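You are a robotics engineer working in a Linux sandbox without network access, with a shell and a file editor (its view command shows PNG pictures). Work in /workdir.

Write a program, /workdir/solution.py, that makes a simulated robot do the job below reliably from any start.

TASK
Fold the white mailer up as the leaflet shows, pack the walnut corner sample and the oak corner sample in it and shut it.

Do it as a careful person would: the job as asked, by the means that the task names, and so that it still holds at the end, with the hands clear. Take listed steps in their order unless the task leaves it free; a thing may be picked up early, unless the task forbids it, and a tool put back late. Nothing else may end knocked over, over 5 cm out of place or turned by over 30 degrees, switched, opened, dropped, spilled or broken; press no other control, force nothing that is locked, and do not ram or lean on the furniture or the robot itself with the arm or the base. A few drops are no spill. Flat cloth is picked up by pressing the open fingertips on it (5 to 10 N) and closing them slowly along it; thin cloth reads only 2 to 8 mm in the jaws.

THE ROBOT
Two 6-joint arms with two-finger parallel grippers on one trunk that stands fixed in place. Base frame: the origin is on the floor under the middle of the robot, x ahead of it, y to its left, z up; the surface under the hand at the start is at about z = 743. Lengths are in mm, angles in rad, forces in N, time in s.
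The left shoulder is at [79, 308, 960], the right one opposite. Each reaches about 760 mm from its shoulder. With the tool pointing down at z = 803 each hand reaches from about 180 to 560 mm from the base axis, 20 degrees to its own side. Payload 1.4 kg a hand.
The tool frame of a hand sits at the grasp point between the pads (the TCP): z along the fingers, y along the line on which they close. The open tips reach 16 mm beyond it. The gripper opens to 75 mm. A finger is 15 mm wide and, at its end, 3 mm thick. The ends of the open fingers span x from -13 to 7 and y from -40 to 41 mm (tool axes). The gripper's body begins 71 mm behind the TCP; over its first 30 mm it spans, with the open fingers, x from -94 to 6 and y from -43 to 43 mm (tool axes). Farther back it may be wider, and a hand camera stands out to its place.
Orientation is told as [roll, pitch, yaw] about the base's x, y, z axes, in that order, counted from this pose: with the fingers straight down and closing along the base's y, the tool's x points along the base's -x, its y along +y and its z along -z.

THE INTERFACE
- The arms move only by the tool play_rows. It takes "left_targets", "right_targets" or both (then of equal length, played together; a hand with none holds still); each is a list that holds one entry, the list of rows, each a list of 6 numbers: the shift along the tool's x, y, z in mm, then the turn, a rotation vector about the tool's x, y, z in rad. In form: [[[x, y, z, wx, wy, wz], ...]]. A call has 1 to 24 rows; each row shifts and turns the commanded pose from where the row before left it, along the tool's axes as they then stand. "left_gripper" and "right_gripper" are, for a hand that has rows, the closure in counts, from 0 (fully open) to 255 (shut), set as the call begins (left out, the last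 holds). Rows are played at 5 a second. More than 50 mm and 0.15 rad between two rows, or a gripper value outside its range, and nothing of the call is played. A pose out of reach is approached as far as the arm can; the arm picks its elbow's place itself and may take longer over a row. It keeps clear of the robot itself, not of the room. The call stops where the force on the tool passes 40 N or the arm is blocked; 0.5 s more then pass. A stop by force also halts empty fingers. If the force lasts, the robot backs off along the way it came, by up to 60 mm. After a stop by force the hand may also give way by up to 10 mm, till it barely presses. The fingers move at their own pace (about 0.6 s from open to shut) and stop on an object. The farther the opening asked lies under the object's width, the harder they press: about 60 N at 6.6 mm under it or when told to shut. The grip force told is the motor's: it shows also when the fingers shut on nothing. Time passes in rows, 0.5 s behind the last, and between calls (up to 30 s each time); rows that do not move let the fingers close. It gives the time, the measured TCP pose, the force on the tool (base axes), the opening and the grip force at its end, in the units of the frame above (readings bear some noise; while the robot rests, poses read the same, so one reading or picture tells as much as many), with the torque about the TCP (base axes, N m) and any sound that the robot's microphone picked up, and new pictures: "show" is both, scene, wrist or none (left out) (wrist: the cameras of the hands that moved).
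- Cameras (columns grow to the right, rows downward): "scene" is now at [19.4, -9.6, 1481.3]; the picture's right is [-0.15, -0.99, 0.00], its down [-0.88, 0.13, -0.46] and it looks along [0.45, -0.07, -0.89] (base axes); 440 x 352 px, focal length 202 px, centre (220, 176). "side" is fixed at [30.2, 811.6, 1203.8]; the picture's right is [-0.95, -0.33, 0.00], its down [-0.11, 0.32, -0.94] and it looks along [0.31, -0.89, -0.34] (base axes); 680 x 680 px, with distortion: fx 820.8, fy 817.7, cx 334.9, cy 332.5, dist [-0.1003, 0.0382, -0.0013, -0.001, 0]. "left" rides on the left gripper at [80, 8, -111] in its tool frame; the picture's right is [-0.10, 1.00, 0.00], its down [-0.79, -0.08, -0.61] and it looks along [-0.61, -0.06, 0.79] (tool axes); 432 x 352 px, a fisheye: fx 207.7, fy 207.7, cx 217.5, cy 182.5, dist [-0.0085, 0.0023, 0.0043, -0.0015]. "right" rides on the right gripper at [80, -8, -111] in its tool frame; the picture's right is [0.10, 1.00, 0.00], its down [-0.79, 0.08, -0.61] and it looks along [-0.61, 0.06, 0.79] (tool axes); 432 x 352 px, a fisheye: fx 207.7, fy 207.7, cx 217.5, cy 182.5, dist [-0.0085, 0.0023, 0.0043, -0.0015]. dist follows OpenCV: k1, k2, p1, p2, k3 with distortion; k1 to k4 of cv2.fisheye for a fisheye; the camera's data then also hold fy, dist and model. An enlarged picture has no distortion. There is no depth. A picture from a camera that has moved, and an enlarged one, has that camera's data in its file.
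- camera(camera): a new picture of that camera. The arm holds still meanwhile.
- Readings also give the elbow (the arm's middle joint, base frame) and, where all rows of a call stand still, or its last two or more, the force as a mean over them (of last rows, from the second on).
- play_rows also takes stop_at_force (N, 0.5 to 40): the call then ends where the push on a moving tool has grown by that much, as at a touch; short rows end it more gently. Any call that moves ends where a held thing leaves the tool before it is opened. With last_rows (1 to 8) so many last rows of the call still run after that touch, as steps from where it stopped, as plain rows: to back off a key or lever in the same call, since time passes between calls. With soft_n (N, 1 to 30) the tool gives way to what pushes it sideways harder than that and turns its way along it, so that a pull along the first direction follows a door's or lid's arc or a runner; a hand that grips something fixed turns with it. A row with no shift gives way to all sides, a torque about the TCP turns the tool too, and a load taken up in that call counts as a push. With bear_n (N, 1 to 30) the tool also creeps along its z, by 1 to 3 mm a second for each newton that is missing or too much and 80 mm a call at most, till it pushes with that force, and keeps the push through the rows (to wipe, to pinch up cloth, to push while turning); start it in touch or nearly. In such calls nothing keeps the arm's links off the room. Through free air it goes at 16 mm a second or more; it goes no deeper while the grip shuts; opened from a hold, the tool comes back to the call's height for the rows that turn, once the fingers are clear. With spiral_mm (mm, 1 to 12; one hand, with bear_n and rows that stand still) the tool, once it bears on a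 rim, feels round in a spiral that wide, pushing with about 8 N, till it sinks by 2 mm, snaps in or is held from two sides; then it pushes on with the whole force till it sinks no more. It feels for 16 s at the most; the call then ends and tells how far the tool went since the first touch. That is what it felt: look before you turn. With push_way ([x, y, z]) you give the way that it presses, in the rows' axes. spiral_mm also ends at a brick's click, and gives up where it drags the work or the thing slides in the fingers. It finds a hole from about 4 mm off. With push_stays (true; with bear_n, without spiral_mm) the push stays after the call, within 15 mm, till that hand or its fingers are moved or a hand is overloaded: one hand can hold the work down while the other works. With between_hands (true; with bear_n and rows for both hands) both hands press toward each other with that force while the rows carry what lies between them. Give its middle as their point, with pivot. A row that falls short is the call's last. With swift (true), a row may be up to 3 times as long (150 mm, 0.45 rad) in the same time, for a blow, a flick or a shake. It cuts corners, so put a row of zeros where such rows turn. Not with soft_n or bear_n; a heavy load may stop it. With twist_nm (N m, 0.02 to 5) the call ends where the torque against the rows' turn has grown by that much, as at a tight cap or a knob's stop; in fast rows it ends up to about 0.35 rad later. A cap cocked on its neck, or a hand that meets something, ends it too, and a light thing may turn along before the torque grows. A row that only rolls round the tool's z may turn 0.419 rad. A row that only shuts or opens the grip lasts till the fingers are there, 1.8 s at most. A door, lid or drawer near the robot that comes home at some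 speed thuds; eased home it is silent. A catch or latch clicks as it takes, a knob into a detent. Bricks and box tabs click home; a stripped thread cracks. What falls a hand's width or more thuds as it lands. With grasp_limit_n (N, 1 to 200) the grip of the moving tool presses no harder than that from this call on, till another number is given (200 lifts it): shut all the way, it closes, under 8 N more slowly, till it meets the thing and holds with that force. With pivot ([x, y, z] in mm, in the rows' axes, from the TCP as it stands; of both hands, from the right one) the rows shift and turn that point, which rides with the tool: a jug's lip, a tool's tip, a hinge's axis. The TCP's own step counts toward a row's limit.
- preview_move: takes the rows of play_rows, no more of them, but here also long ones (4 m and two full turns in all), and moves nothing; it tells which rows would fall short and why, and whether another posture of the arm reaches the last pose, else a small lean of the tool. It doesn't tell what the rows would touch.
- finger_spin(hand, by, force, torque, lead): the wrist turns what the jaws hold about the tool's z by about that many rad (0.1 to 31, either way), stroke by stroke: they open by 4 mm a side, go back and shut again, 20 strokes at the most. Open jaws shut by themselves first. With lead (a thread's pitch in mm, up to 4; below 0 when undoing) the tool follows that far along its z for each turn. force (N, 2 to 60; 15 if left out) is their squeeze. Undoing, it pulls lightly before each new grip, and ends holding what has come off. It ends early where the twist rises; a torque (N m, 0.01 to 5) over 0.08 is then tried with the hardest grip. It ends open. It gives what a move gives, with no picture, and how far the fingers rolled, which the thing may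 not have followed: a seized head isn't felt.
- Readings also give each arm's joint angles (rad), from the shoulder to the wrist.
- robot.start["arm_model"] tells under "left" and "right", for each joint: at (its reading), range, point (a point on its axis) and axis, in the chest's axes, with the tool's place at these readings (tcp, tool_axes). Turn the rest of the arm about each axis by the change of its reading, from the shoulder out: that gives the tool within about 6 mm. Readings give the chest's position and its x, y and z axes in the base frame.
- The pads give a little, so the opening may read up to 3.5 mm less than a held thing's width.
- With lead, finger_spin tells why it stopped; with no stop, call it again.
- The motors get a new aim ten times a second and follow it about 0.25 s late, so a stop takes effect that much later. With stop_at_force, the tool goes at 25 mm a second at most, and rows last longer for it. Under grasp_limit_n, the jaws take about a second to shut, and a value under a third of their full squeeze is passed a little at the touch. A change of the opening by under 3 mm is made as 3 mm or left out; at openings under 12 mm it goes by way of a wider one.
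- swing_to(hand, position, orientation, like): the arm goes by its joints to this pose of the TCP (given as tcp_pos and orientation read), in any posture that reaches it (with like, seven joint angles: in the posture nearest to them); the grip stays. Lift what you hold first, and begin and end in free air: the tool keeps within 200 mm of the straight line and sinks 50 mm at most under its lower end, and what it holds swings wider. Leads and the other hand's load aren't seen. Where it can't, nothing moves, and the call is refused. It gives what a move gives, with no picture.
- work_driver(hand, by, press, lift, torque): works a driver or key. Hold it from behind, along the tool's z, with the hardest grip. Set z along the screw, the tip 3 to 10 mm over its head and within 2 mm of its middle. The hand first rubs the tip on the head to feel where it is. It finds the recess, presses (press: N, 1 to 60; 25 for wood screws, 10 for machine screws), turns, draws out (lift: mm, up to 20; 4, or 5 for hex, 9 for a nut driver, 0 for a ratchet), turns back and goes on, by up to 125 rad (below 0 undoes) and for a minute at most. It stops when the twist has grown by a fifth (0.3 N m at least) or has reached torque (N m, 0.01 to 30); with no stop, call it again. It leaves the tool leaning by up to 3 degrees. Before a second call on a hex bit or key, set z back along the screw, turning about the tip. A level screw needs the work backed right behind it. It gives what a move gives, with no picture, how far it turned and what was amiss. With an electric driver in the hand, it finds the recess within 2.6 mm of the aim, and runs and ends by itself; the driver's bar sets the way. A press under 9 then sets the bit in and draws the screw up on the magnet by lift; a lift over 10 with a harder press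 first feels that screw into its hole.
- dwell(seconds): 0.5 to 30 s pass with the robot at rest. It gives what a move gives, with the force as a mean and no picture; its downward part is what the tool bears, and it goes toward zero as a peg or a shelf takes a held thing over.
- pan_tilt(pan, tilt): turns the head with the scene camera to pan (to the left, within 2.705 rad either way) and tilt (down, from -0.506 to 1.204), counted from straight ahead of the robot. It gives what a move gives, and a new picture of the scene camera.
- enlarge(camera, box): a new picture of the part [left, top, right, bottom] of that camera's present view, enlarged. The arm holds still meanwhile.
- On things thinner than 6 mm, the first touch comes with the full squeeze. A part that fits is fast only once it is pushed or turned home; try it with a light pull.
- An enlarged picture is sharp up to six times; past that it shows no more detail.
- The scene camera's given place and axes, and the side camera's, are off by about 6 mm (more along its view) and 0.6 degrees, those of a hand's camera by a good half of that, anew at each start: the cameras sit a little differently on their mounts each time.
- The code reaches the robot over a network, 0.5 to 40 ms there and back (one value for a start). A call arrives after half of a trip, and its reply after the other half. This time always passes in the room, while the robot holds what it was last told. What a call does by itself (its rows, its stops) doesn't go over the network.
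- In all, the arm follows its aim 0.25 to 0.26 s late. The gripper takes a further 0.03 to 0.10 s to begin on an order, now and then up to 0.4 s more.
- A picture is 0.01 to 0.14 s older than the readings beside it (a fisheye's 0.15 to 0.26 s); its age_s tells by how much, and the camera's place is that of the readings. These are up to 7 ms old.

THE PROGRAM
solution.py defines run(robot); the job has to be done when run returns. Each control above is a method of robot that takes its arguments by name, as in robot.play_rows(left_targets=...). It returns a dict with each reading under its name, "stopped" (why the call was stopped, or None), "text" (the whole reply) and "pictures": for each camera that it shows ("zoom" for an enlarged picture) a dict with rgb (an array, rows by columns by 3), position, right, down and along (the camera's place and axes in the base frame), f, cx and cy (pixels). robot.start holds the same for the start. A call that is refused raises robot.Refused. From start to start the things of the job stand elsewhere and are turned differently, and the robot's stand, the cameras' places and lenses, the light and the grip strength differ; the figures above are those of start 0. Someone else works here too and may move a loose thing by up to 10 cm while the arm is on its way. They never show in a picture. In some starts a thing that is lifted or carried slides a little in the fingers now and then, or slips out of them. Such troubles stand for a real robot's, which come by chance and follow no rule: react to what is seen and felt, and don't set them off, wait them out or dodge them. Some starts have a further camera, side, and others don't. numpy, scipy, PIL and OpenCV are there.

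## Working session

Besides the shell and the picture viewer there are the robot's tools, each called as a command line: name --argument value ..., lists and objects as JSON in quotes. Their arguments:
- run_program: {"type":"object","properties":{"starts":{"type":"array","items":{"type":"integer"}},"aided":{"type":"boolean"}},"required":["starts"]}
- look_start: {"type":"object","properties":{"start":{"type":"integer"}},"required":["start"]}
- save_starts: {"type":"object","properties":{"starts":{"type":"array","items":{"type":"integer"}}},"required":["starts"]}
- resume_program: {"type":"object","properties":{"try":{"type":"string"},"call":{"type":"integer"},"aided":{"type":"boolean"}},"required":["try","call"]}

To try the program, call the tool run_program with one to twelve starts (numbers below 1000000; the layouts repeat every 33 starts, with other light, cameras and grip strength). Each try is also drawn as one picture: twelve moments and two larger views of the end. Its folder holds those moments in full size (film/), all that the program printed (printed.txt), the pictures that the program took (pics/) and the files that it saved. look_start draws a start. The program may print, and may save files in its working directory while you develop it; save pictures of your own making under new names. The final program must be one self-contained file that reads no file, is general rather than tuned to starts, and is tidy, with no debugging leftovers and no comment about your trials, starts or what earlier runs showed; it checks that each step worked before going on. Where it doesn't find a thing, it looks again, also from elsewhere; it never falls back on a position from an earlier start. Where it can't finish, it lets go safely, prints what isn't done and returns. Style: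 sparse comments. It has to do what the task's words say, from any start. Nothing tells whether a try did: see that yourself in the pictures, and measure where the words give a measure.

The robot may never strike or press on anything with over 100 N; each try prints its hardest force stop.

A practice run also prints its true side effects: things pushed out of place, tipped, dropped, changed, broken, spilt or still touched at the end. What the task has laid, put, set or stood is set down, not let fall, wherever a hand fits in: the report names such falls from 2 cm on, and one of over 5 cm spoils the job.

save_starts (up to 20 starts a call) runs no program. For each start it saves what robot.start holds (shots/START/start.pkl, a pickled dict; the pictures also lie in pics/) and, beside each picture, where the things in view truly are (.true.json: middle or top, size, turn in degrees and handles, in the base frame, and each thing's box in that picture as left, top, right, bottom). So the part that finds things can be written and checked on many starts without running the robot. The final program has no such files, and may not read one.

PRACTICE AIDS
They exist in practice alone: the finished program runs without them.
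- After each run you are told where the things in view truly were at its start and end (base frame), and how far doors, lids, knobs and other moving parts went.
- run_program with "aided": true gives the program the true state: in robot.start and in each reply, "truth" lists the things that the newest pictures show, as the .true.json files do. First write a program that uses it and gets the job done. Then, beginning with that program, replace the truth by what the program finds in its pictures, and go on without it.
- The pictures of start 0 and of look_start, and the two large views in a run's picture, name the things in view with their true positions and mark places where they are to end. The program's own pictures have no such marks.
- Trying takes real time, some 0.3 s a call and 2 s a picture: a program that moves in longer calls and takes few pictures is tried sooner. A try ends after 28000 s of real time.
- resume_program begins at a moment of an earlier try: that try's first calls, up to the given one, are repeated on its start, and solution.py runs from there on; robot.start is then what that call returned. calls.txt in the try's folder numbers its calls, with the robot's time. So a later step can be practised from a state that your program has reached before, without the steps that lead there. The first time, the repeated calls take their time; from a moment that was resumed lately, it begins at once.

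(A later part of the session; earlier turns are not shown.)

```bash
cd /workdir && cat src/f_cell.py src/h_carry.py
```

```text
ROUND = np.array([unit(vec(*v)) for v in itertools.product((-1, 0, 1), repeat=3) if any(v)])
SAMPLE_TOP = np.array([(x, y, 20.) for x in range(-40, 41, 8) for y in range(-40, 41, 8) if min(x, y) < -15])


def rectangle(low, high):
    return np.array([(low[0], low[1], 0), (high[0], low[1], 0), (high[0], high[1], 0), (low[0], high[1], 0)], float)


def apart(a, b):
    return np.linalg.norm(apply(a, SAMPLE_OUTLINE) - apply(b, SAMPLE_OUTLINE), axis=1).max()


class Bench(Hands):
    """The arms together with what the cameras have found."""

    def __init__(self, robot):
        super().__init__(robot)
        self.scene = robot.start['pictures']['scene']
        self.head_error = np.eye(4)
        self.whites = {}
        self.box = None
        self.angles = {name: 0. for name in PANELS if name != 'base'}
        self.locked = set()
        self.plan = Plan()
        self.off_board = self.off_stand = self.off_fence = None
        self.fixtures = np.zeros((1, 3))
        self.samples = []
        self.middle_y = 0.

    @property
    def head(self):
        return camera_frame(self.scene) @ self.head_error

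    def balanced(self, camera, pic):
        white = self.whites.setdefault(camera, white_of(pic['rgb']))
        return {**pic, 'rgb': np.float32(pic['rgb'] * (WHITE / white))}

    def overview(self):
        self.scene = self.balanced('scene', self.robot.camera(camera='scene')['pictures']['scene'])
        return self.scene

    def close_up(self, points, margin=8):
        uv = to_pixels(self.scene, apply(inverse(self.head), points))
        h, w = self.scene['rgb'].shape[:2]
        middle = (uv.min(0) + uv.max(0)) / 2
        size = vec(w, h) * np.clip(((np.ptp(uv, axis=0) + 2 * margin) / (w, h)).max(), 1 / 6, 1)
        corner = np.clip(middle - size / 2, 0, vec(w, h) - size)
        reply = self.robot.enlarge(camera='scene', box=[int(round(v)) for v in (*corner, *(corner + size))])
        return self.balanced('scene', reply['pictures']['zoom'])

    def hand_view(self, hand):
        arm = self.arms[hand]
        pic = self.send({hand: [arm.command] * 3}, show='wrist')['pictures'][hand]
        if arm.mount is None:
            arm.mount = inverse(arm.raw) @ camera_frame(pic)
        return self.balanced(hand, pic)

    def hidden(self, pic, margin=8):
        """What the robot covers in a picture of the head camera."""
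        mask, view = np.zeros(pic['rgb'].shape[:2], np.uint8), inverse(self.head)
        slab = np.array(list(itertools.product((0, SLAB[1][0]), (SLAB[0][1], SLAB[1][1]), (SLAB[1][2],), (0,))))
        for part in [slab] + [part for arm in self.arms.values() for part in arm.parts()]:
            points = apply(view, part[:, :3])[:, None] + (part[:, 3] + margin)[:, None, None] * ROUND
            cv2.fillConvexPoly(mask, cv2.convexHull(np.int32(np.round(to_pixels(pic, points.reshape(-1, 3))))), 1)
        return mask > 0

    def cluttered(self, pic, camera):
        """Where a picture shows other ground than the bare mat."""
        rays = to_rays(pic, np.stack(np.indices(pic['rgb'].shape[:2])[::-1], -1)) @ camera[:3, :3].T
        ground = camera[:3, 3] + rays * (self.table - camera[2, 3]) / np.minimum(rays[..., 2:], -0.05)
        return (self.plan.read(self.off_stand, ground) < 10) | (self.plan.read(self.off_board, ground) > -8)

    def locked_creases(self):
        sides = [name for name in self.angles if name.split()[0] in self.locked and 'wing' not in name]
        return sides + ['front', 'back'] * (len(self.locked) == 2)

    def head_fit(self, pose, margin, fixed):
        pic = self.close_up(card_points(pose, self.angles), margin)
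        return Fit(pic, self.head, self.hidden(pic, 10) | self.cluttered(pic, self.head), pose, self.angles, fixed)

    def check_place(self):
        """While no hand holds it, someone else may move the mailer."""
        if not any(arm.push.any() for arm in self.arms.values()):
            fit = self.head_fit(self.box, 15, self.angles)
            shift = fit.shift()
            if np.abs(shift).max() > 10 and fit.agreement(shift) > fit.agreement(0 * shift) + 0.2:
                LOG('MOVED', shift, fit.agreement(shift), fit.agreement(0 * shift))
                raise Trouble('the mailer was moved')

    def look(self):
        """Finds the mailer's place and the angles of its creases with the head camera."""
        pose = self.box
        for attempt, margin in enumerate((6, 35, 6, 70, 6)):
            if attempt == 3:
                self.withdraw()
            found, angles, agreement = self.head_fit(pose, margin, self.locked_creases()).solve()
            if agreement > 0.5:
                if margin < 10 and span(pose, found) < 25:
                    self.box = found
                    self.angles.update({name: angle * (abs(angle) > 2.5) for name, angle in angles.items()})
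                    return
                pose = found
        raise Trouble('the mailer does not look as it should')

    def look_from_side(self):
        """From above, a lid that is ajar has the outline of a shut one."""
        arm = self.arms['left']
        arm.point = TIP
        self.travel('left', self.box @ frame(tool_axes(90, 65, 90), (0, 265, 195)), opening=0)
        whole = self.hand_view('left')
        pic = self.balanced('left', self.robot.enlarge(camera='left', box=[108, 0, 324, 176])['pictures']['zoom'])
        camera = arm.camera @ inverse(camera_frame(whole)) @ camera_frame(pic)
        fixed = [name for name in self.angles if name not in ('lid', 'tuck')]
        self.angles.update(Fit(pic, camera, self.cluttered(pic, camera), self.box, self.angles, fixed).solve()[1])

    def withdraw(self):
        self.load = NO_LOAD
        for hand, arm in self.arms.items():
            if span(arm.goal, self.rest_pose(hand)) > 40:
                with suppress(Trouble):
                    self.move({}, pushes={hand: NO_PUSH}, openings={hand: arm.opening + 12} if arm.opening > 1 else None)
                    self.move({hand: shifted(backed(arm.goal, 65), 15 * EZ)}, 80)
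        for hand in 3 * list(SIDE):
            with suppress(Trouble):
                self.rest(hand)

    def rest_pose(self, hand):
        s, off = SIDE[hand], self.middle_y * SIDE[hand]
        return frame(tool_axes(25 * s, 12, 180 + 25 * s), (np.interp(off, (-80, 120), (260, 235)), s * np.interp(off, (-80, 120), (385, 530)), 985))

    def rest(self, *hands):
        for hand in hands or SIDE:
            if span(self.arms[hand].goal, self.rest_pose(hand)) > 5:
                self.arms[hand].point = TIP
                self.travel(hand, self.rest_pose(hand))

    def obstacles(self):
        things = [self.fixtures] + [apply(pose, SAMPLE_TOP) for pose in self.samples]
        if self.box is not None:
            things.append(card_points(self.box, self.angles))
        return np.concatenate(things)

    def turn_head(self, pan):
        self.take(self.robot.pan_tilt(pan=pan, tilt=1.05))
        self.robot.dwell(seconds=0.5)

    def find_blank(self):
        """Finds the flat blank with the head camera; this also levels that camera and gives the board's height."""
        for pan in (0., 0.3, -0.3):
            self.turn_head(pan)
            pose, share = match_blank(self.overview(), self.head, self.table)
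            if share < 0.5:
                continue
            view, good = fit_rim([self.close_up(apply(pose, RIM))], inverse(self.head) @ pose, (16, 10, 5, 3))
            if good < 120:
                continue
            pose = self.head @ view
            parts = (RIM[:, 0] > 125, (RIM[:, 0] < 125) & (RIM[:, 1] > 0), (RIM[:, 0] < 125) & (RIM[:, 1] < 0))
            view, good = fit_rim([self.close_up(apply(pose, RIM[part]), 4) for part in parts], view, (5, 3, 3))
            pose = self.head @ view
            self.box = flat_pose(*pose[:3, 3], heading_of(pose))
            self.head_error = inverse(camera_frame(self.scene)) @ self.box @ inverse(view)
            self.table = self.box[2, 3] - HALF
            LOG('blank', self.box[:3, 3], heading_of(self.box), share, good)
            return
        raise Trouble('the flat mailer was not found')

    def blank_cover(self, pose):
        return self.plan.filled([apply(pose, panel[3]) for panel in PANELS.values()])

    def survey(self):
        """Finds the board, and the leaflet's stand that leans back on it."""
        plan, pic, blank = self.plan, self.scene, self.blank_cover(self.box)
        seen = plan.laid(~self.hidden(pic, 15), pic, self.head, self.table) > 0.9
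        green = seen & (plan.laid(greenness(cv2.GaussianBlur(pic['rgb'], (0, 0), 1)), pic, self.head, self.table) > 0.09)
        green = cv2.morphologyEx(np.uint8(green), cv2.MORPH_OPEN, np.ones((5, 5)))
        labels = cv2.connectedComponents(cv2.dilate(green | blank, np.ones((7, 7))))[1]
        board = (labels == np.median(labels[blank > 0])) & (green > 0)
        rim = plan.places[board & (plan.distance(board) > -6) & (plan.distance(~seen | blank) > 15)]
        turns = [turn(EZ * rad(a))[:2, :2] for a in range(-45, 45)]
        R = max(turns, key=lambda R: sum(np.sum(np.bincount(np.int32(v / 7 + 300)) ** 2) for v in (rim @ R).T))
        places = plan.places[board] @ R
        half = np.ptp(places, axis=0) / 2
        pose = flat_pose(*R @ (places.min(0) + half), self.table, heading_of(R))
        self.off_board = plan.distance(plan.filled([apply(pose, rectangle(-half, half))]))
        rest = seen & (green == 0) & (self.off_board < -15) & (plan.distance(blank) > 15)
        rest &= plan.laid(woodness(pic['rgb']), pic, self.head, self.table) < 0.12
        stand = plan.places[cv2.morphologyEx(np.uint8(rest), cv2.MORPH_OPEN, cv2.getStructuringElement(cv2.MORPH_ELLIPSE, (11, 11))) > 0]
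        fence = [(half[0] + 40, y, z) for y in np.arange(-half[1], half[1], 15) for z in range(0, 400, 15)]
        fence += [(half[0] - 175 + x, s * (half[1] + 70), z) for x in range(5, 175, 15) for z in range(0, 2 * x, 15) for s in (1, -1)]
        self.off_fence = plan.distance(plan.filled([apply(pose, rectangle((half[0] - 175, s * (half[1] + 70)), (900, s * 1500))) for s in (1, -1)]))
        outlines = []
        if len(stand):
            stand = apply(inverse(pose), np.c_[stand, np.full(len(stand), self.table)])
            ends = np.r_[stand[:, 1], np.sign(stand[:, 1].mean()) * half[1]]
            low, high = (np.percentile(stand[:, 0], 0.5) - 3, ends.min()), (half[0], ends.max())
            fence += [(low[0] + z / 2, y, z) for y in np.arange(high[1], low[1], -10) for z in range(0, 280, 10)]
            outlines = [apply(pose, rectangle(low, high))]
        self.off_stand, self.fixtures = plan.distance(plan.filled(outlines)), apply(pose, fence)

    def find_samples(self):
        """Finds both samples with the head camera, and with the hands' cameras where the arms hide them."""
        found = []
        for hand, shift in ((None, 0), ('right', 0), ('left', 0), ('right', 100), ('left', 100), (None, 0)):
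            if shift:
                self.travel(hand, shifted(self.rest_pose(hand), (shift, -shift * SIDE[hand], -30)))
            pic = self.hand_view(hand) if hand else self.overview()
            camera = self.arms[hand].camera if hand else self.head
            evidence = self.plan.laid(wood_evidence(pic['rgb']), pic, camera, self.table + 12)
            evidence[self.off_board > 0] = -0.5
            for pose, score in self.plan.match(evidence, [SAMPLE_OUTLINE], 15, 15, self.table, 3):
                if score > 0.35 and len(found) < 2 and all(apart(pose, other) > 40 for other in found):
                    pose = self.sample_near(pic if hand else self.close_up(apply(pose, 1.8 * SAMPLE_OUTLINE)), camera, pose, 20)
                    if pose is not None and all(apart(pose, other) > 40 for other in found):
                        found.append(pose)
            self.samples = found
            if len(found) == 2:
                return
        raise Trouble('a sample was not found')

    def sample_near(self, pic, camera, pose, radius):
        plan, z = Plan(apply(pose, SAMPLE_OUTLINE.mean(0)), (radius + 72, radius + 72), 3.), pose[2, 3]
        evidence = plan.laid(wood_evidence(pic['rgb']), pic, camera, z + 12)
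        pose, score = plan.match(evidence, [SAMPLE_OUTLINE], 12, 10, z)[0]
        pose[2, 3] = self.ground(pose)
        pose, share = fit_sample(pic, camera, pose)
        LOG('sample', pose[:3, 3], heading_of(pose), score, share)
        return pose if score > 0.5 and share > 0.65 else None

    def ground(self, sample_pose):
        frames, middle = panel_frames(self.box, self.angles), apply(inverse(self.box), sample_pose[None, :3, 3])
        on_card = any(frames[name][2, 2] > 0.99 and inside(panel[3], middle)[0] for name, panel in PANELS.items())
        return self.table + 2 * HALF * on_card

    def calibration_poses(self, hand):
        s = SIDE[hand]
        middle = apply(self.box, (40, 0, 0))
        middle[0] = np.clip(middle[0], 350, 430)
        way = deg(np.arctan2(middle[1] - 300 * s, middle[0] - 60))
        for dx, dy, z, roll, lean, toward in (
                (0, 120, 130, 0, 0, 0), (20, 140, 70, 85, 25, 90), (40, 40, 90, 70, 30, -90),
                (0, -60, 70, 60, 35, 180), (60, -20, 130, 0, 25, 180), (-40, -40, 70, 0, 0, 0),
                (-50, 20, 80, -60, 30, -90), (20, 0, 110, -85, 35, 150), (-20, 110, 70, -70, 10, 0),
                (50, 90, 80, -10, 30, 110)):
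            T = frame(tool_axes(way + s * roll, lean, way + s * toward), middle + vec(dx, s * dy, z))
            nearer = (shifted(T, d * unit(vec(330, 200 * s, T[2, 3]) - T[:3, 3])) for d in range(0, 200, 10))
            yield from itertools.islice((P for P in nearer if self.room(hand, P, 0) > 8), 1)

    def calibrate(self, hand):
        arm, views = self.arms[hand], []
        for T in list(self.calibration_poses(hand)):
            self.travel(hand, T, opening=0)
            pic = self.hand_view(hand)
            view, good = fit_rim([pic], inverse(arm.camera) @ self.box, (30, 25, 15, 8, 4, 3)[2 * bool(views):])
            if good > 60:
                views.append((arm.links, self.box @ inverse(view)))
                if len(views) in (1, 3):
                    arm.calibrate(views)
        misses = arm.calibrate(views) if views else np.zeros(0)
        LOG('cal', hand, misses, arm.errors)
        self.rest(hand)
        return (misses < 3.5).sum() >= 6


# Around the mailer: where the hands pass low over the board, and where they need room above it.
LOW_ZONES = (rectangle((-115, -380), (110, 380)), rectangle((150, 0), (280, 305)))
HIGH_ZONE = np.array([(-130, 0, 0), (-130, -460, 0), (55, -460, 0), (103, -400, 0), (118, -365, 0), (118, 0, 0)])
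FAR_LEFT = np.array([(265, 365, 0), (225, 410, 0)])
MIDDLE = vec(70, 0, 0)
CORNERS = np.concatenate([panel[3] for panel in PANELS.values()])


def shoulder_distance(hand, place):
    return np.linalg.norm(place[..., :2] - (60, 300 * SIDE[hand]), axis=-1)


def grasp(heading, lean, along=9., skew=0.):
    """A tool pose in a sample's frame, with the jaws across one of its two legs."""
    R = tool_axes(heading + skew, lean, heading + skew + 180)
    place = vec(along, -27.5, 0) if heading % 180 == 0 else vec(-27.5, along, 0)
    return frame(R, place + 6 * np.sin(rad(lean)) * EZ - R @ TIP)


def slot(heading):
    """A sample's place in the tray; the one that is turned half round from it completes a frame."""
    return flat_pose(2, 19.5 if heading % 360 >= 180 else -19.5, HALF, heading)


class Carrier(Folder):
    """Carries the samples and slides the flat blank."""

    def ease(self, hand, T, things=None):
        """How well the hand can stand at T and come down to it."""
        ease = min(25, *(200 * self.arms[hand].joints_for(shifted(T, z * EZ))[1] - 6 for z in (0, 50)))
        if ease < 0:
            return ease
        ease = min(ease, *self.clearance(hand, T, 62)[1:] + (0, 10))
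        return ease if things is None else ease - np.sqrt(self.crowding(hand, [shifted(T, 4 * EZ)], 60, things))

    def things_beside(self, index):
        pose = self.samples.pop(index)
        things = cKDTree(self.obstacles())
        self.samples.insert(index, pose)
        return things

    def grasps(self, index):
        """The ways to take a sample: ease, hand, the grasp to close with and the grasp that results."""
        pose, things, ways = self.samples[index], self.things_beside(index), []
        for hand, heading, lean, along, skew in itertools.product(SIDE, range(0, 360, 90), (5, 30, 45), (9, 27), (0, 18, -18, 34, -34)):
            ease = self.ease(hand, pose @ grasp(heading, lean, along, skew), things)
            if ease > -12:
                ways.append((ease - lean / 10 - along / 3 - abs(skew) / 2, hand, grasp(heading, lean, along, skew), grasp(heading, lean, along)))
        return sorted(ways, key=lambda way: -way[0])

    def pick(self, hand, index, G):
        """Returns False if the sample no longer lies where it was seen."""
        arm, expected = self.arms[hand], self.samples[index]
        arm.point = TIP
        self.reach(hand, shifted(expected @ G, 50 * EZ), 110, 62, 4)
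        pose = self.sample_near(self.hand_view(hand), arm.camera, expected, 30)
        if pose is None or apart(pose, expected) > 25:
            return False
        del self.samples[index]
        self.move({hand: [shifted(pose @ G, 28 * EZ), shifted(pose @ G, 2 * EZ)]}, 50)
        self.move({}, pushes={hand: -4 * EZ})
        self.grip({hand: 0}, grasp_limit_n=200)
        LOG('picked', arm.opening, apply(inverse(pose) @ arm.pose, TIP), apart(pose, expected))
        self.check_hold(hand)
        self.load = apply(inverse(G), SAMPLE_TOP - 10 * EZ)
        self.move({}, pushes={hand: NO_PUSH})
        return True

    def check_hold(self, hand):
        if not 11 < self.arms[hand].opening < 28:
            raise Trouble('the sample is not in the jaws')

    def set_down(self, hand, T):
        self.settle(hand, within=2)
        self.check_hold(hand)
        self.move({hand: T}, 30)
        self.move({}, pushes={hand: -5 * EZ})
        self.load = NO_LOAD
        self.grip({hand: 38})
        self.move({hand: shifted(T, 35 * EZ)}, 40, {hand: NO_PUSH})

    def shift_sample(self, index, goals):
        """Lays a sample at one of the first goals that a hand can bring it to; False if there is none."""
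        pose, things, options = self.samples[index], self.things_beside(index), []
        for first, hand, closing, held in self.grasps(index)[:8]:
            within_reach = (goal for goal in goals if shoulder_distance(hand, goal[:3, 3]) < 590 and self.ease(hand, goal @ held) > 15)
            for rank, goal in enumerate(itertools.islice(within_reach, 0, 120, 4)):
                second, turning = self.ease(hand, goal @ held, things), abs(heading_of(inverse(pose) @ goal))
                if second > 0:
                    options.append((first + second - rank / 5 - turning / 30, hand, closing, held, goal))
        if not options:
            return False
        _, hand, closing, held, goal = max(options, key=lambda option: option[0])
        goal = shifted(goal, (self.ground(goal) - goal[2, 3]) * EZ)
        LOG('shift', hand, pose[:2, 3], goal[:2, 3], _)
        if self.pick(hand, index, closing):
            self.travel(hand, shifted(goal @ held, 10 * EZ), self.table + (100 if self.angles['front'] > 20 else 42), speed=150)
            self.set_down(hand, goal @ held)
            self.samples.insert(index, goal)
        self.lift_off(hand)
        self.rest(hand)
        return True

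    def free_places(self, index, kept_clear):
        """Poses for a sample on the board and outside the mask, the near and roomy ones first."""
        plan, other = self.plan, self.plan.filled([apply(self.samples[1 - index], SAMPLE_OUTLINE)])
        room = np.min([plan.distance(kept_clear) - 8, -self.off_board - 3, self.off_stand - 35, plan.distance(other) - 30], 0)
        spots, places = plan.places[::3, ::3][room[::3, ::3] > 0], []
        for heading in range(0, 360, 30):
            least = plan.read(room, spots[:, None] + apply(flat_pose(0, 0, 0, heading), SAMPLE_TOP)[:, :2]).min(1)
            cost = np.linalg.norm(spots - self.samples[index][:2, 3], axis=1) - 4 * np.minimum(least, 20)
            places += [(c, flat_pose(*spot, self.table, heading)) for c, spot in zip(cost[least > 0], spots[least > 0])]
        return [pose for _, pose in sorted(places, key=lambda place: place[0])]

    def in_the_way(self, kept_clear):
        distance = self.plan.distance(kept_clear)
        return [i for i, pose in enumerate(self.samples) if self.plan.read(distance, apply(pose, SAMPLE_OUTLINE)).min() < -5]

    def park(self, kept_clear):
        index = min(self.in_the_way(kept_clear), key=lambda i: self.samples[i][1, 3])
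        if self.shift_sample(index, self.free_places(index, kept_clear)):
            return
        middle = vec(410, 0.3 * self.box[1, 3], self.table)
        if np.linalg.norm(self.samples[index][:3, 3] - middle) > 40:
            moved = self.shift_sample(index, [flat_pose(*middle, heading) for heading in range(0, 360, 8)])
        else:
            nook = self.plan.distance(self.plan.filled([apply(self.samples[1 - index], SAMPLE_OUTLINE)])) < 0
            moved = self.shift_sample(1 - index, self.free_places(1 - index, kept_clear | nook)[::-1])
        if not moved:
            raise Trouble('there is no place for a sample')

    def in_tray(self, pose):
        corners = apply(inverse(self.box) @ pose, SAMPLE_OUTLINE)
        return corners[:, 0].min() > -55 and corners[:, 0].max() < 68 and np.abs(corners[:, 1]).max() < 90

    def pack(self):
        """Lays one sample into the tray, or first turns it so that it can be taken the right way."""
        outside = [i for i in (0, 1) if not self.in_tray(self.samples[i])]

        def best_hand(index, heading):
            return max((self.ease(hand, self.samples[index] @ grasp(-heading, 30)), hand) for hand in SIDE)

        def merit(index, heading):
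            if len(outside) == 2:
                return min(best_hand(index, heading)[0], 8) + 0.1 * max(-20, best_hand(1 - index, heading + 180)[0])
            other = apply(inverse(self.box) @ self.samples[1 - index], SAMPLE_TOP)
            return min(20, cKDTree(other).query(apply(slot(heading), SAMPLE_TOP))[0].min())

        index, heading = max(itertools.product(outside, range(0, 360, 90)), key=lambda choice: merit(*choice))
        (ease, hand), G = best_hand(index, heading), grasp(-heading, 30)
        LOG('pack', index, heading, hand, ease)
        if ease < 3:
            goals = self.free_places(index, self.plan.filled([apply(self.box, rectangle((-150, -200), (150, 200)))]))[::3]
            if not self.shift_sample(index, [T for T in goals[:300] if self.ease('left' if T[1, 3] > 0 else 'right', T @ G) > 20]):
                raise Trouble('a sample is out of reach')
        elif self.pick(hand, index, G):
            T = self.box @ slot(heading) @ G
            inward = self.way((-8, -0.9 * slot(heading)[1, 3], 0))
            self.travel(hand, shifted(T, inward + 88 * EZ), self.table + 100, speed=150, check=self.check_place)
            self.settle(hand, within=3)
            self.check_hold(hand)
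            self.move({hand: [shifted(T, inward + 45 * EZ), shifted(T, 30 * EZ)]}, 50)
            self.set_down(hand, T)
            self.samples.insert(index, self.box @ slot(heading))
            self.move({hand: [shifted(T, inward + 50 * EZ), shifted(T, inward + 90 * EZ)]}, 80)
        self.rest(hand)

    def awkwardness(self, pose):
        """How ill a place of the blank suits the arms, the board and what stands on it."""
        (x, y), plan = pose[:2, 3], self.plan
        heading = heading_of(pose) - 3 - 0.05 * y
        borne = apply(pose, [(-75, 110, 0), (-75, -110, 0), (-25, 262, 0), (-25, -262, 0), (-110, 55, 0),
                             (300, 80, 0), (300, -80, 0)])
        overhang = max(0, *plan.read(self.off_board, borne))
        crowded = max(0, 18 - plan.read(self.off_stand, apply(pose, RIM)).min(), -self.off_stand[plan.filled([apply(pose, HIGH_ZONE)]) > 0].min())
        beyond = max(0, 15 - plan.read(self.off_fence, apply(pose, FAR_LEFT)).min())
        ills = vec(x - 388, max(0, 355 - x), y, heading, overhang, crowded, beyond)
        return np.sum((ills / (25, 7, 70, 3.5, 6, 5, 10)) ** 2)

    def work_place(self):
        def pose(x):
            return flat_pose(x[0], x[1], self.box[2, 3], x[2])
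        steps = np.array([(20., 0, 0), (0, 40, 2), (0, 0, 3)])
        return min((pose(climb(lambda x: -self.awkwardness(pose(x)), (380, y, 3), steps)) for y in (-60, 30, 120)), key=self.awkwardness)

    def route(self, goal):
        """Poses of the blank on its way to the goal, clear of the stand."""
        routes = []
        for aside in itertools.product((0, -30, -60), (0, 40, 80, 120)):
            pivot = apply(goal, MIDDLE) + vec(*aside, 0)
            turning = [shifted(T, pivot - apply(T, MIDDLE)) for T in (self.box, goal)]
            for stations in ([self.box, goal], [self.box, *turning, goal]):
                poses = [blend(A, B, t, MIDDLE) for A, B in zip(stations, stations[1:]) for t in
                         np.linspace(0, 1, 2 + int(np.abs(apply(A, CORNERS) - apply(B, CORNERS)).max() / 15))[1:]]
                near = max(0, 12 - min(self.plan.read(self.off_stand, apply(T, RIM)).min() for T in poses))
                routes.append((len(poses) + 5 * near, [self.box] + poses))
        return min(routes, key=lambda route: route[0])[1]

    def peg(self, hand, pose, corner, off=0.):
        """The shut fingers in one of the blank's four hollow corners."""
        place = apply(pose, corner * (72, 176, 0))
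        heading = deg(np.arctan2(place[1] - 300 * SIDE[hand], place[0] - 60))
        lean = np.interp(shoulder_distance(hand, place), (420, 640), (0, 38))
        roll = np.interp(place[0], (230, 310), (1, 0)) * (np.copysign(90, heading) - heading)
        R = tool_axes(heading + roll, lean, heading + 180)
        size = np.abs((pose[:3, :3].T @ R)[:, :2]) @ (7.5, 2.5)
        return frame(R, apply(pose, corner * (vec(64, 168.5, 0) + size + off) - HALF * EZ) + 6 * np.sin(rad(lean)) * EZ - R @ TIP)

    def slide(self, route):
        """Two fingers in opposite corners take the blank along as far as they reach."""
        clockwise, options = heading_of(inverse(route[0]) @ route[-1]) < 0, []
        for x, y in itertools.product((1, -1), repeat=2):
            corners, count = {'left': vec(x, y, 0), 'right': vec(-x, -y, 0)}, 0
            for pose in route:
                pegs = {hand: self.peg(hand, pose, corners[hand]) for hand in SIDE}
                if (min(self.room(hand, T, 0) for hand, T in pegs.items()) < -12 or
                        gap(*(self.arms[hand].balls(T, 0) for hand, T in pegs.items())) < 35):
                    break
                count += 1
            options.append((count * (1 + 0.5 * ((x * y < 0) == clockwise)), count, corners))
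        _, count, corners = max(options, key=lambda option: option[0])
        LOG('slide', count, len(route), corners['left'])
        if count < 2:
            raise Trouble('the mailer is out of reach')

        def pegs(pose, off=0., up=0.):
            return {hand: shifted(self.peg(hand, pose, corners[hand], off), up * EZ) for hand in SIDE}

        for hand, T in pegs(route[0], 13, 14).items():
            self.arms[hand].point = TIP
            self.reach(hand, T, 70, 0, 2.5)
        self.move(pegs(route[0], 13), 25)
        stations = [pegs(route[0], 13)] + [pegs(pose) for pose in route[:count]]
        paths = {hand: [station[hand] for station in stations] for hand in SIDE}
        pushes = {hand: [2.5 * unit(apply(B, TIP) - apply(A, TIP) + 1e-3) - 4 * EZ for A, B in zip(path, path[1:])]
                  for hand, path in paths.items()}
        self.move({}, pushes={hand: pushes[hand][0] for hand in SIDE})
        self.move({hand: path[1:] for hand, path in paths.items()}, 45, pushes)
        for _ in range(3):
            LOG('slid', *[apply(self.arms[h].pose, TIP) - apply(self.arms[h].goal, TIP) for h in SIDE])
            self.move({}, pushes={hand: arm.push + (apply(arm.goal, TIP) - apply(arm.pose, TIP)) * (0.1, 0.1, 0) + EZ / 2
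                                  for hand, arm in self.arms.items()})
        self.box = route[count - 1]
        self.move(pegs(self.box, 6, 2), 30, dict.fromkeys(SIDE, NO_PUSH))
        self.move(pegs(self.box, 8, 50), 80)
        self.rest()
```

```bash
cd /workdir && for s in 9 11 12 13 14 15; do echo == $s; grep -A2 "\] pry" runs/111_start$s/log.txt | grep -v "^--" | cut -c1-110 | paste - - - | head -12; done; cat lib0.py | head -120
```

```text
== 9
[164] pry [ 2.1  0.  -1.5] 64.5 12.5	[165] tilted 61.9	[169] look (-0,-0,0) q96 Rinner=11
[178] pry [-0.6  1.2 -2.5] 62.1 11.8	[179] tilted 59.8	[183] look (-0,0,-0) q96 Linner=13
[195] pry [-0.2  1.6 -4.5] 62.4 5.4	[195] RELAXED left [ 1. -6. -0.] ['loosen_wing', 'pry_wing', 'pry', 'move']	[196] tilted 40.3
[211] pry [-2.5  7.6 -5.4] 65.0 7.0	[212] STOPPED stopped in row 11 (left hand): the force on the tool passed its limit  [3.8, -2.8, 2.0] [0.4, 0.	[212] TROUBLE a move was cut short ['loosen_front:1938', 'pry_front:1300', 'pry:1286', 'move:870', '_spy_send:
[228] pry [-1.2  6.  -8.2] 62.1 8.4	[229] tilted 58.5	[233] look (3,0,-0) q96 front=14 Linner=17
== 11
[216] pry [ 0.2  0.3 -4. ] 64.4 11.0	[217] tilted 62.0	[221] look (-0,-0,0) q95 Rinner=10
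[233] pry [ 0.9 -0.2 -2.6] 64.4 10.2	[234] tilted 62.0	[238] look (-0,1,-0) q95 Linner=11 !Rinner=14
[250] pry [-5.8  0.  -5.6] 62.4 9.2	[251] tilted 60.1	[255] look (0,-0,0) q95 !Rinner=14
[266] pry [-5.5  3.  -3.6] 57.7 10.4	[267] tilted 57.7	[271] look (-0,0,0) q94 Linner=17
== 12
[184] pry [ 1.2  1.1 -2.1] 65.0 6.0	[185] tilted 61.8	[189] look (0,1,0) q95 Rinner=11
[201] pry [-0.2  0.3 -3.3] 63.8 10.6	[202] tilted 61.8	[206] look (-0,0,-0) q96 Linner=11
[215] pry [-5.   3.9 -7.3] 56.0 10.6	[215] RELAXED left [ 1. -6. -0.] ['loosen_wing', 'pry_wing', 'pry', 'move']	[216] tilted 54.2
[232] pry [-6.7  3.6 -4.3] 61.2 6.9	[233] tilted 59.2	[237] look (0,0,-0) q94
== 13
[209] pry [-1.3 -1.8 -0.2] 64.1 10.4	[210] tilted 62.1	[214] look (-0,-1,0) q95 Rinner=11
[224] pry [ 2.   1.4 -1.9] 65.3 7.5	[225] tilted 57.1	[229] look (0,-1,-0) q95 Linner=14
[241] pry [-1.   4.1 -2.8] 58.3 9.7	[241] RELAXED left [ 0. -7. -1.] ['loosen_wing', 'pry_wing', 'pry', 'move']	[242] tilted 56.3
[254] pry [-5.2  4.2 -3.7] 61.6 7.7	[255] tilted 58.9	[259] look (-0,0,-0) q95
== 14
== 15
[160] pry [ 0.5 -1.2 -2.7] 62.1 10.8	[161] tilted 57.5	[165] look (-0,-0,0) q94 Rinner=13
[177] pry [-6.  -0.5 -6.4] 61.8 7.7	[178] tilted 56.4	[182] look (-0,-0,0) q95 Linner=13
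[193] pry [-7.3 -0.9 -9.8] 61.6 10.1	[194] tilted 54.0	[198] look (-2,-1,-0) q96
[208] pry [-12.2   3.1  -6. ] 57.0 11.6	[209] tilted 34.0	[213] look (-1,0,0) q94 front=2 Linner=16
[223] pry [-10.5   0.9  -5.2] 59.1 5.9	[224] tilted 35.4	[228] look (-1,0,0) q95 front=2
[238] pry [-10.7   2.3  -5.1] 56.7 11.2	[239] tilted 35.4	[243] look (0,0,-0) q95 front=3
[253] pry [-10.1   1.1  -5.3] 59.4 6.0	[254] tilted 34.3	[258] look (-1,0,0) q95 front=2
[266] pry [-12.8   3.8  -6.2] 57.0 9.0	[267] tilted 35.4	[271] look (-0,0,0) q95 front=3
[280] pry [-11.2   3.8  -5.4] 56.7 6.3	[281] tilted 35.6	[285] look (0,0,0) q95 front=2
import sys
L,R='left','right'
def tip(b,h): a=b.arms[h]; return apply(inverse(b.box)@a.pose,a.point),b.box[:3,:3].T@a.force
def TRACK(b):
    b.overview(); T=Spy.truth; m=T['white mailer']; n=m['n']; A,B=[vec(0,0)],[m['centre'][:2]]
    for k,t in T.items():
        if k in NAMES and t['n']>=n-1: b.angles[NAMES[k]]=t['now']
    F=panel_frames(np.eye(4),b.angles)
    for k,p in (('front wall',(-66.5,0)),('back wall',(66.5,0)),('left outer wall',(0,108.2)),('right outer wall',(0,-108.2)),('lid',(129.5,0)),('left wall top',(0,171.4)),('right wall top',(0,-171.4))):
        if k in T and T[k]['n']==n: A.append(apply(F[NAMES[k]],(*p,0))[:2]); B.append(T[k]['pivot'][:2])
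    A,B=np.array(A),np.array(B)
    x=least_squares(lambda x:np.r_[(apply(flat_pose(x[0],x[1],0,x[2]),np.c_[A,0*A[:,0]])[:,:2]-B).ravel(),x[2]-m['yaw']-90],[*m['centre'][:2],m['yaw']+90]).x
    T=flat_pose(x[0],x[1],0,x[2])
    if not hasattr(b,'t0'): b.t0=b.box@inverse(T)
    b.box=b.t0@T
def why(b,h,T,op=0):
    B=b.arms[h].balls(T,op); j,m=b.arms[h].joints_for(T)
    return '%4.0f %4.0f %4.0f'%(200*m,min(99,(slab_distance(B[:,:3])-B[:,3]).min()),min(99,(B[:,2]-B[:,3]).min()-b.table))
def cloud(op):
    P=[]
    for l in np.arange(0,80,5.):
        th=np.interp(l,(0,30,75),(2.3,7.5,28)); x0=np.interp(l,(0,55),(-7,-57))
        P+=[(x,s*(op/2+y),16-l,0 if l<38 else 1) for x in np.linspace(x0,6,2+int(l/10)) for y in (0,th) for s in (1,-1)]
    P+=[(x,y,z,2) for x in np.linspace(-94,6,12) for y in np.linspace(-43,43,10) for z in (-71,-86)]
    P+=[(-44+31*np.cos(a),31*np.sin(a),z,3) for a in np.arange(0,6.28,.3) for z in np.arange(-95,-200,-10)]
    P+=[(x,0,-115,4) for x in range(-10,80,6)]+[(87+x,y,-115+z,4) for x in (-14,0,14) for y in (-22,-11,0,11,22) for z in (-14,0,14)]
    P=np.array(P,float); return P[:,:3],P[:,3].astype(int)
def card_distance(F,name,pts):
    q=apply(inverse(F[name]),pts); O=PANELS[name][3]; a=O[:,:2]; d=np.roll(a,-1,0)-a
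    t=np.clip(((q[:,None,:2]-a)*d).sum(2)/(d*d).sum(1),0,1); e=np.linalg.norm(q[:,None,:2]-a-t[...,None]*d,axis=2).min(1)
    return np.hypot(np.where(inside(O,q),0,e),q[:,2])-HALF
def touch(b,h,T,op=0,box=None,lim=8,**ang):
    F=panel_frames(b.box if box is None else box,{**b.angles,**{k.replace('_',' '):v for k,v in ang.items()}}); P,k=cloud(op); P=apply(T,P); out=[]
    B=b.arms[h].balls(T,op)[-7:]
    for n in PANELS:
        d=card_distance(F,n,P)
        out+=[f"{w}/{n}:{d[k==i].min():.0f}" for i,w in enumerate(('tip','fing','palm','neck','cam')) if d[k==i].min()<lim]
        d=(card_distance(F,n,B[:,:3])-B[:,3]).min()
        if d<lim: out.append(f'arm/{n}:{d:.0f}')
    return ' '.join(out).replace('left ','L').replace('right ','R')
def start(robot,ck='006_start22/ck_cal.pkl'):
    b=RESUME(Spy(robot),Job,ck)
    if ck.startswith('006'):
        for a in b.arms.values(): a.way,a.friction=np.zeros(6),np.array([STICTION,STICTION])
    b.load=NO_LOAD; b.__dict__.setdefault('home',b.box if b.angles['right inner'] else None) if 'right inner' in b.angles else setattr(b,'home',None); k=getattr(b,'locked',{})
    if isinstance(k,dict): b.locked={h for h in k if k[h]}
    for a in b.arms.values():
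        if len(a.errors)==18: a.errors=np.r_[a.errors,-UNDOING@a.errors[9:12],0]
    b.angles={**{k:0. for k in PANELS if k!="base"},**b.angles}
    return b
def LOOKED(b,pic,camera,unknown,pose,found,angles,q):
    short=lambda k:k.replace('left ','L').replace('right ','R').replace('front ear','fe').replace('back ear','be')
    fresh={NAMES[k]:t['now'] for k,t in Spy.truth.items() if k in NAMES and t['n']>=Spy.n-1}; m=Spy.truth.get('white mailer',{})
    pickle.dump(dict(pic={**pic,'rgb':np.uint8(np.clip(pic['rgb'],0,255))},camera=camera,unknown=unknown,prior=(pose,dict(b.angles)),found=(found,angles),fresh=fresh,locked=b.locked_creases(),stage=getattr(b,'stage','')),open(f'fit_{Spy.n:04d}.pkl','wb'))
    D=inverse(pose)@found
    LOG('look',f"({D[0,3]:.0f},{D[1,3]:.0f},{heading_of(D):.0f}) q{100*q:.0f}",*([f"TILT{m['tilt']}"] if m.get('tilt',0)>1 else []),*[f'{short(k)}={v:.0f}' for k,v in angles.items() if abs(v-b.angles[k])>2.5],*[f'!{short(k)}={v:.0f}' for k,v in fresh.items() if abs(v-angles[k])>6])
_init,_solve=Fit.__init__,Fit.solve
def _spy_init(f,pic,camera,unknown,*a): f.args=(pic,camera,unknown); _init(f,pic,camera,unknown,*a)
def _spy_solve(f):
    r=_solve(f)
    if hasattr(Spy,'b'): LOOKED(Spy.b,*f.args,f.pose,*r)
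    return r
Fit.__init__,Fit.solve=_spy_init,_spy_solve
_check=Bench.check_place
Bench.check_place=lambda b:DRY or _check(b)
_look=Bench.look
def _spy_look(b):
    Spy.b=b
    if not DRY: _look(b); CHECK(b,Spy.n)
Bench.look=_spy_look
_side=Bench.look_from_side
def _spy_side(b):
    Spy.b=b
    if not DRY: _side(b); CHECK(b,Spy.n)
Bench.look_from_side=_spy_side
VERBOSE=False
def SEE(b,h,label,at=(0,0,30)):
    if VERBOSE and not DRY: LOG(label,tip(b,h)[0],'to',apply(inverse(b.box)@b.arms[h].goal,b.arms[h].point),'op',b.arms[h].opening,' '.join(x for x in ANG(b,at).split() if '=' not in x or not ONLY or x.split('=')[0] in ONLY))
def HIT(b,h,T,op,label,lim=3,**ang):
    if DRY:
        s=touch(b,h,T,op,lim=lim,**ang).replace(' ear','ear')
        s=' '.join(x for x in s.split() if not x.startswith('tip') or int(x.split(':')[1])<-1)
        if s: print('   hit',label,s)
def clear(b,h,T,op,states,skip=('base',),tipl=0):
    P,k=cloud(op); P=apply(T,P[P[:,2]<=16-tipl]); B=b.arms[h].balls(T,op)[-7:]; best=(99,'')
    for st in states:
        F=panel_frames(b.box,{**b.angles,**st})
        for n in PANELS:
            if n not in skip: best=min(best,(min(card_distance(F,n,P).min(),(card_distance(F,n,B[:,:3])-B[:,3]).min()),n))
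    return best
ONLY=[]
def ZOOM(b,h,p,r,label):
    if DRY: return
    from PIL import Image, ImageDraw
    pic=b.hand_view(h); u,v=to_pixels(pic,apply(inverse(b.arms[h].camera)@b.box,p)); u=np.clip(u,r,432-r); v=np.clip(v,.8*r,352-.8*r)
    q=b.robot.enlarge(camera=h,box=[int(u-r),int(v-.8*r),int(u+r),int(v+.8*r)])['pictures']['zoom']
    im=Image.fromarray(q['rgb']).resize((480,384),Image.LANCZOS); ImageDraw.Draw(im).text((3,3),f'{Spy.n} {label}',fill=(255,255,0),font_size=16,stroke_width=1,stroke_fill=(0,0,0))
    im.save(f'snap_{Spy.n:04d}.jpg',quality=88)
def cam_pose(b,h,target,Rm,dist):
    a=b.arms[h]; M=nudge(a.mount,a.errors[12:18]); return b.at(target,Rm,M[:3,3]+dist*M[:3,2])
def RECT(b,h,p,half,label):
    if DRY: return
    from PIL import Image, ImageDraw
    pic=b.hand_view(h); V=inverse(b.arms[h].camera)@b.box; u,v=to_pixels(pic,apply(V,p)); r=max(36,1.3*half*207/apply(V,p)[2]); v=min(v,352-.8*r)
    q=b.robot.enlarge(camera=h,box=[int(u-r),int(v-.8*r),int(u+r),int(v+.8*r)])['pictures']['zoom']
    k=240/half; J,I=np.meshgrid(np.arange(480)-240,np.arange(384)-192); P=np.stack([p[0]+J/k,p[1]-I/k,p[2]+0*I],-1)
    uv=to_pixels(q,apply(inverse(camera_frame(q))@camera_frame(pic)@V,P.reshape(-1,3))).reshape(384,480,2).astype('f')
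    im=Image.fromarray(cv2.remap(q['rgb'],uv,None,cv2.INTER_CUBIC)); d=ImageDraw.Draw(im)
    for y in range(int(p[1]-half),int(p[1]+half)):
        i=192-(y-p[1])*k; d.line((0,i,20 if y%2 else 40,i),fill=(255,0,0))
        if y%2==0: d.text((42,i-6),str(y),fill=(255,0,0))
    im.save(f'snap_{Spy.n:04d}.jpg',quality=92)
def SIDES(b,h,t):
    if DRY or not VERBOSE: return
    s=ANG(b,(0,100*SIDE[h],50)); Z=b.box[:3,:3].T@b.arms[h].pose[:3,2]
    LOG(t,b.arms[h].force.round(),b.where(h),'lean %.0f'%deg(np.arctan2(-SIDE[h]*Z[1],-Z[2])),b.arms[h].opening,*[Spy.truth.get(h+' '+k,{}).get('now') for k in('outer wall','wall top','inner wall')],s[:14])
LAGS=[]
_send=Hands.send
def _spy_send(b,poses,*a,**k):
    r=_send(b,poses,*a,**k)
```

```bash
cd /workdir; tail -32 runs/111_start12/log.txt | cut -c1-200; ls runs/111_start12/pics | tail -30 | tr '\n' ' '
```

```text
[578] pack 0 0 right 25
[583] sample [ 344.4 -503.5  752.6] -85.5 0.72 0.98
[586] picked 27.0 [  7.1 -27.2   1.7] 3.2
[600] look (-0,-0,-0) q86
[602] sample [378.  -69.  755.6] -2.25 0.72 0.99
[603] sample [691.6 234.1 752.6] 133.0 0.62 0.95
[603] STAGE pack the samples
[603] pack 1 180 left -115.02
[603] shift left [691.6 234.1] [630. 250.] 32.73
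[611] sample [700.9 233.1 752.6] 132.5 0.54 0.98
[614] picked 27.3 [ 10.5 -28.9   5.4] 9.79
[627] look (0,-0,0) q86
[629] sample [378.  -69.  755.6] -2.25 0.73 0.99
[630] sample [620.3 252.  752.6] 151.5 0.56 0.96
[630] STAGE pack the samples
[630] pack 1 180 left 25
[636] sample [624.2 252.3 752.6] 151.5 0.64 0.95
[639] picked 27.3 [ 11.4 -31.4   3.3] 3.94
[658] look (-9,-100,-17) q87 Lwing=87
[659] look (0,-0,-0) q91 Lwing=87
[660] look (-0,-0,0) q89 Lwing=86
[662] sample [ 356.2 -169.2  755.6] -18.5 0.73 0.99
[663] sample [ 309.3 -161.   755.6] 87.5 0.49 0.64
[664] sample [ 332.6 -206.6  755.6] -136.0 0.43 0.67
[665] sample [ 313.8 -149.2  755.6] 88.25 0.49 0.45
[665] sample [ 337.2 -205.   755.6] 148.0 0.43 0.46
[666] sample [826.9 261.6 752.6] -106.0 0.31 0.87
[668] sample [ 338.1 -219.5  755.6] 162.5 0.5 0.58
[668] sample [ 309.  -161.   755.6] 91.5 0.4 0.58
[672] sample [ 309.3 -161.   755.6] 87.5 0.49 0.64
[673] sample [ 332.6 -206.6  755.6] -136.0 0.44 0.68
[673] GAVE UP a sample was not found
690_left.json 690_left.png 712_zoom.json 712_zoom.png 713_zoom.json 713_zoom.png 714_zoom.json 714_zoom.png 715_scene.json 715_scene.png 716_zoom.json 716_zoom.png 717_zoom.json 717_zoom.png 718_zoom.json 718_zoom.png 719_right.json 719_right.png 720_left.json 720_left.png 722_right.json 722_right.png 724_left.json 724_left.png 725_scene.json 725_scene.png 726_zoom.json 726_zoom.png 727_zoom.json 727_zoom.png 
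```

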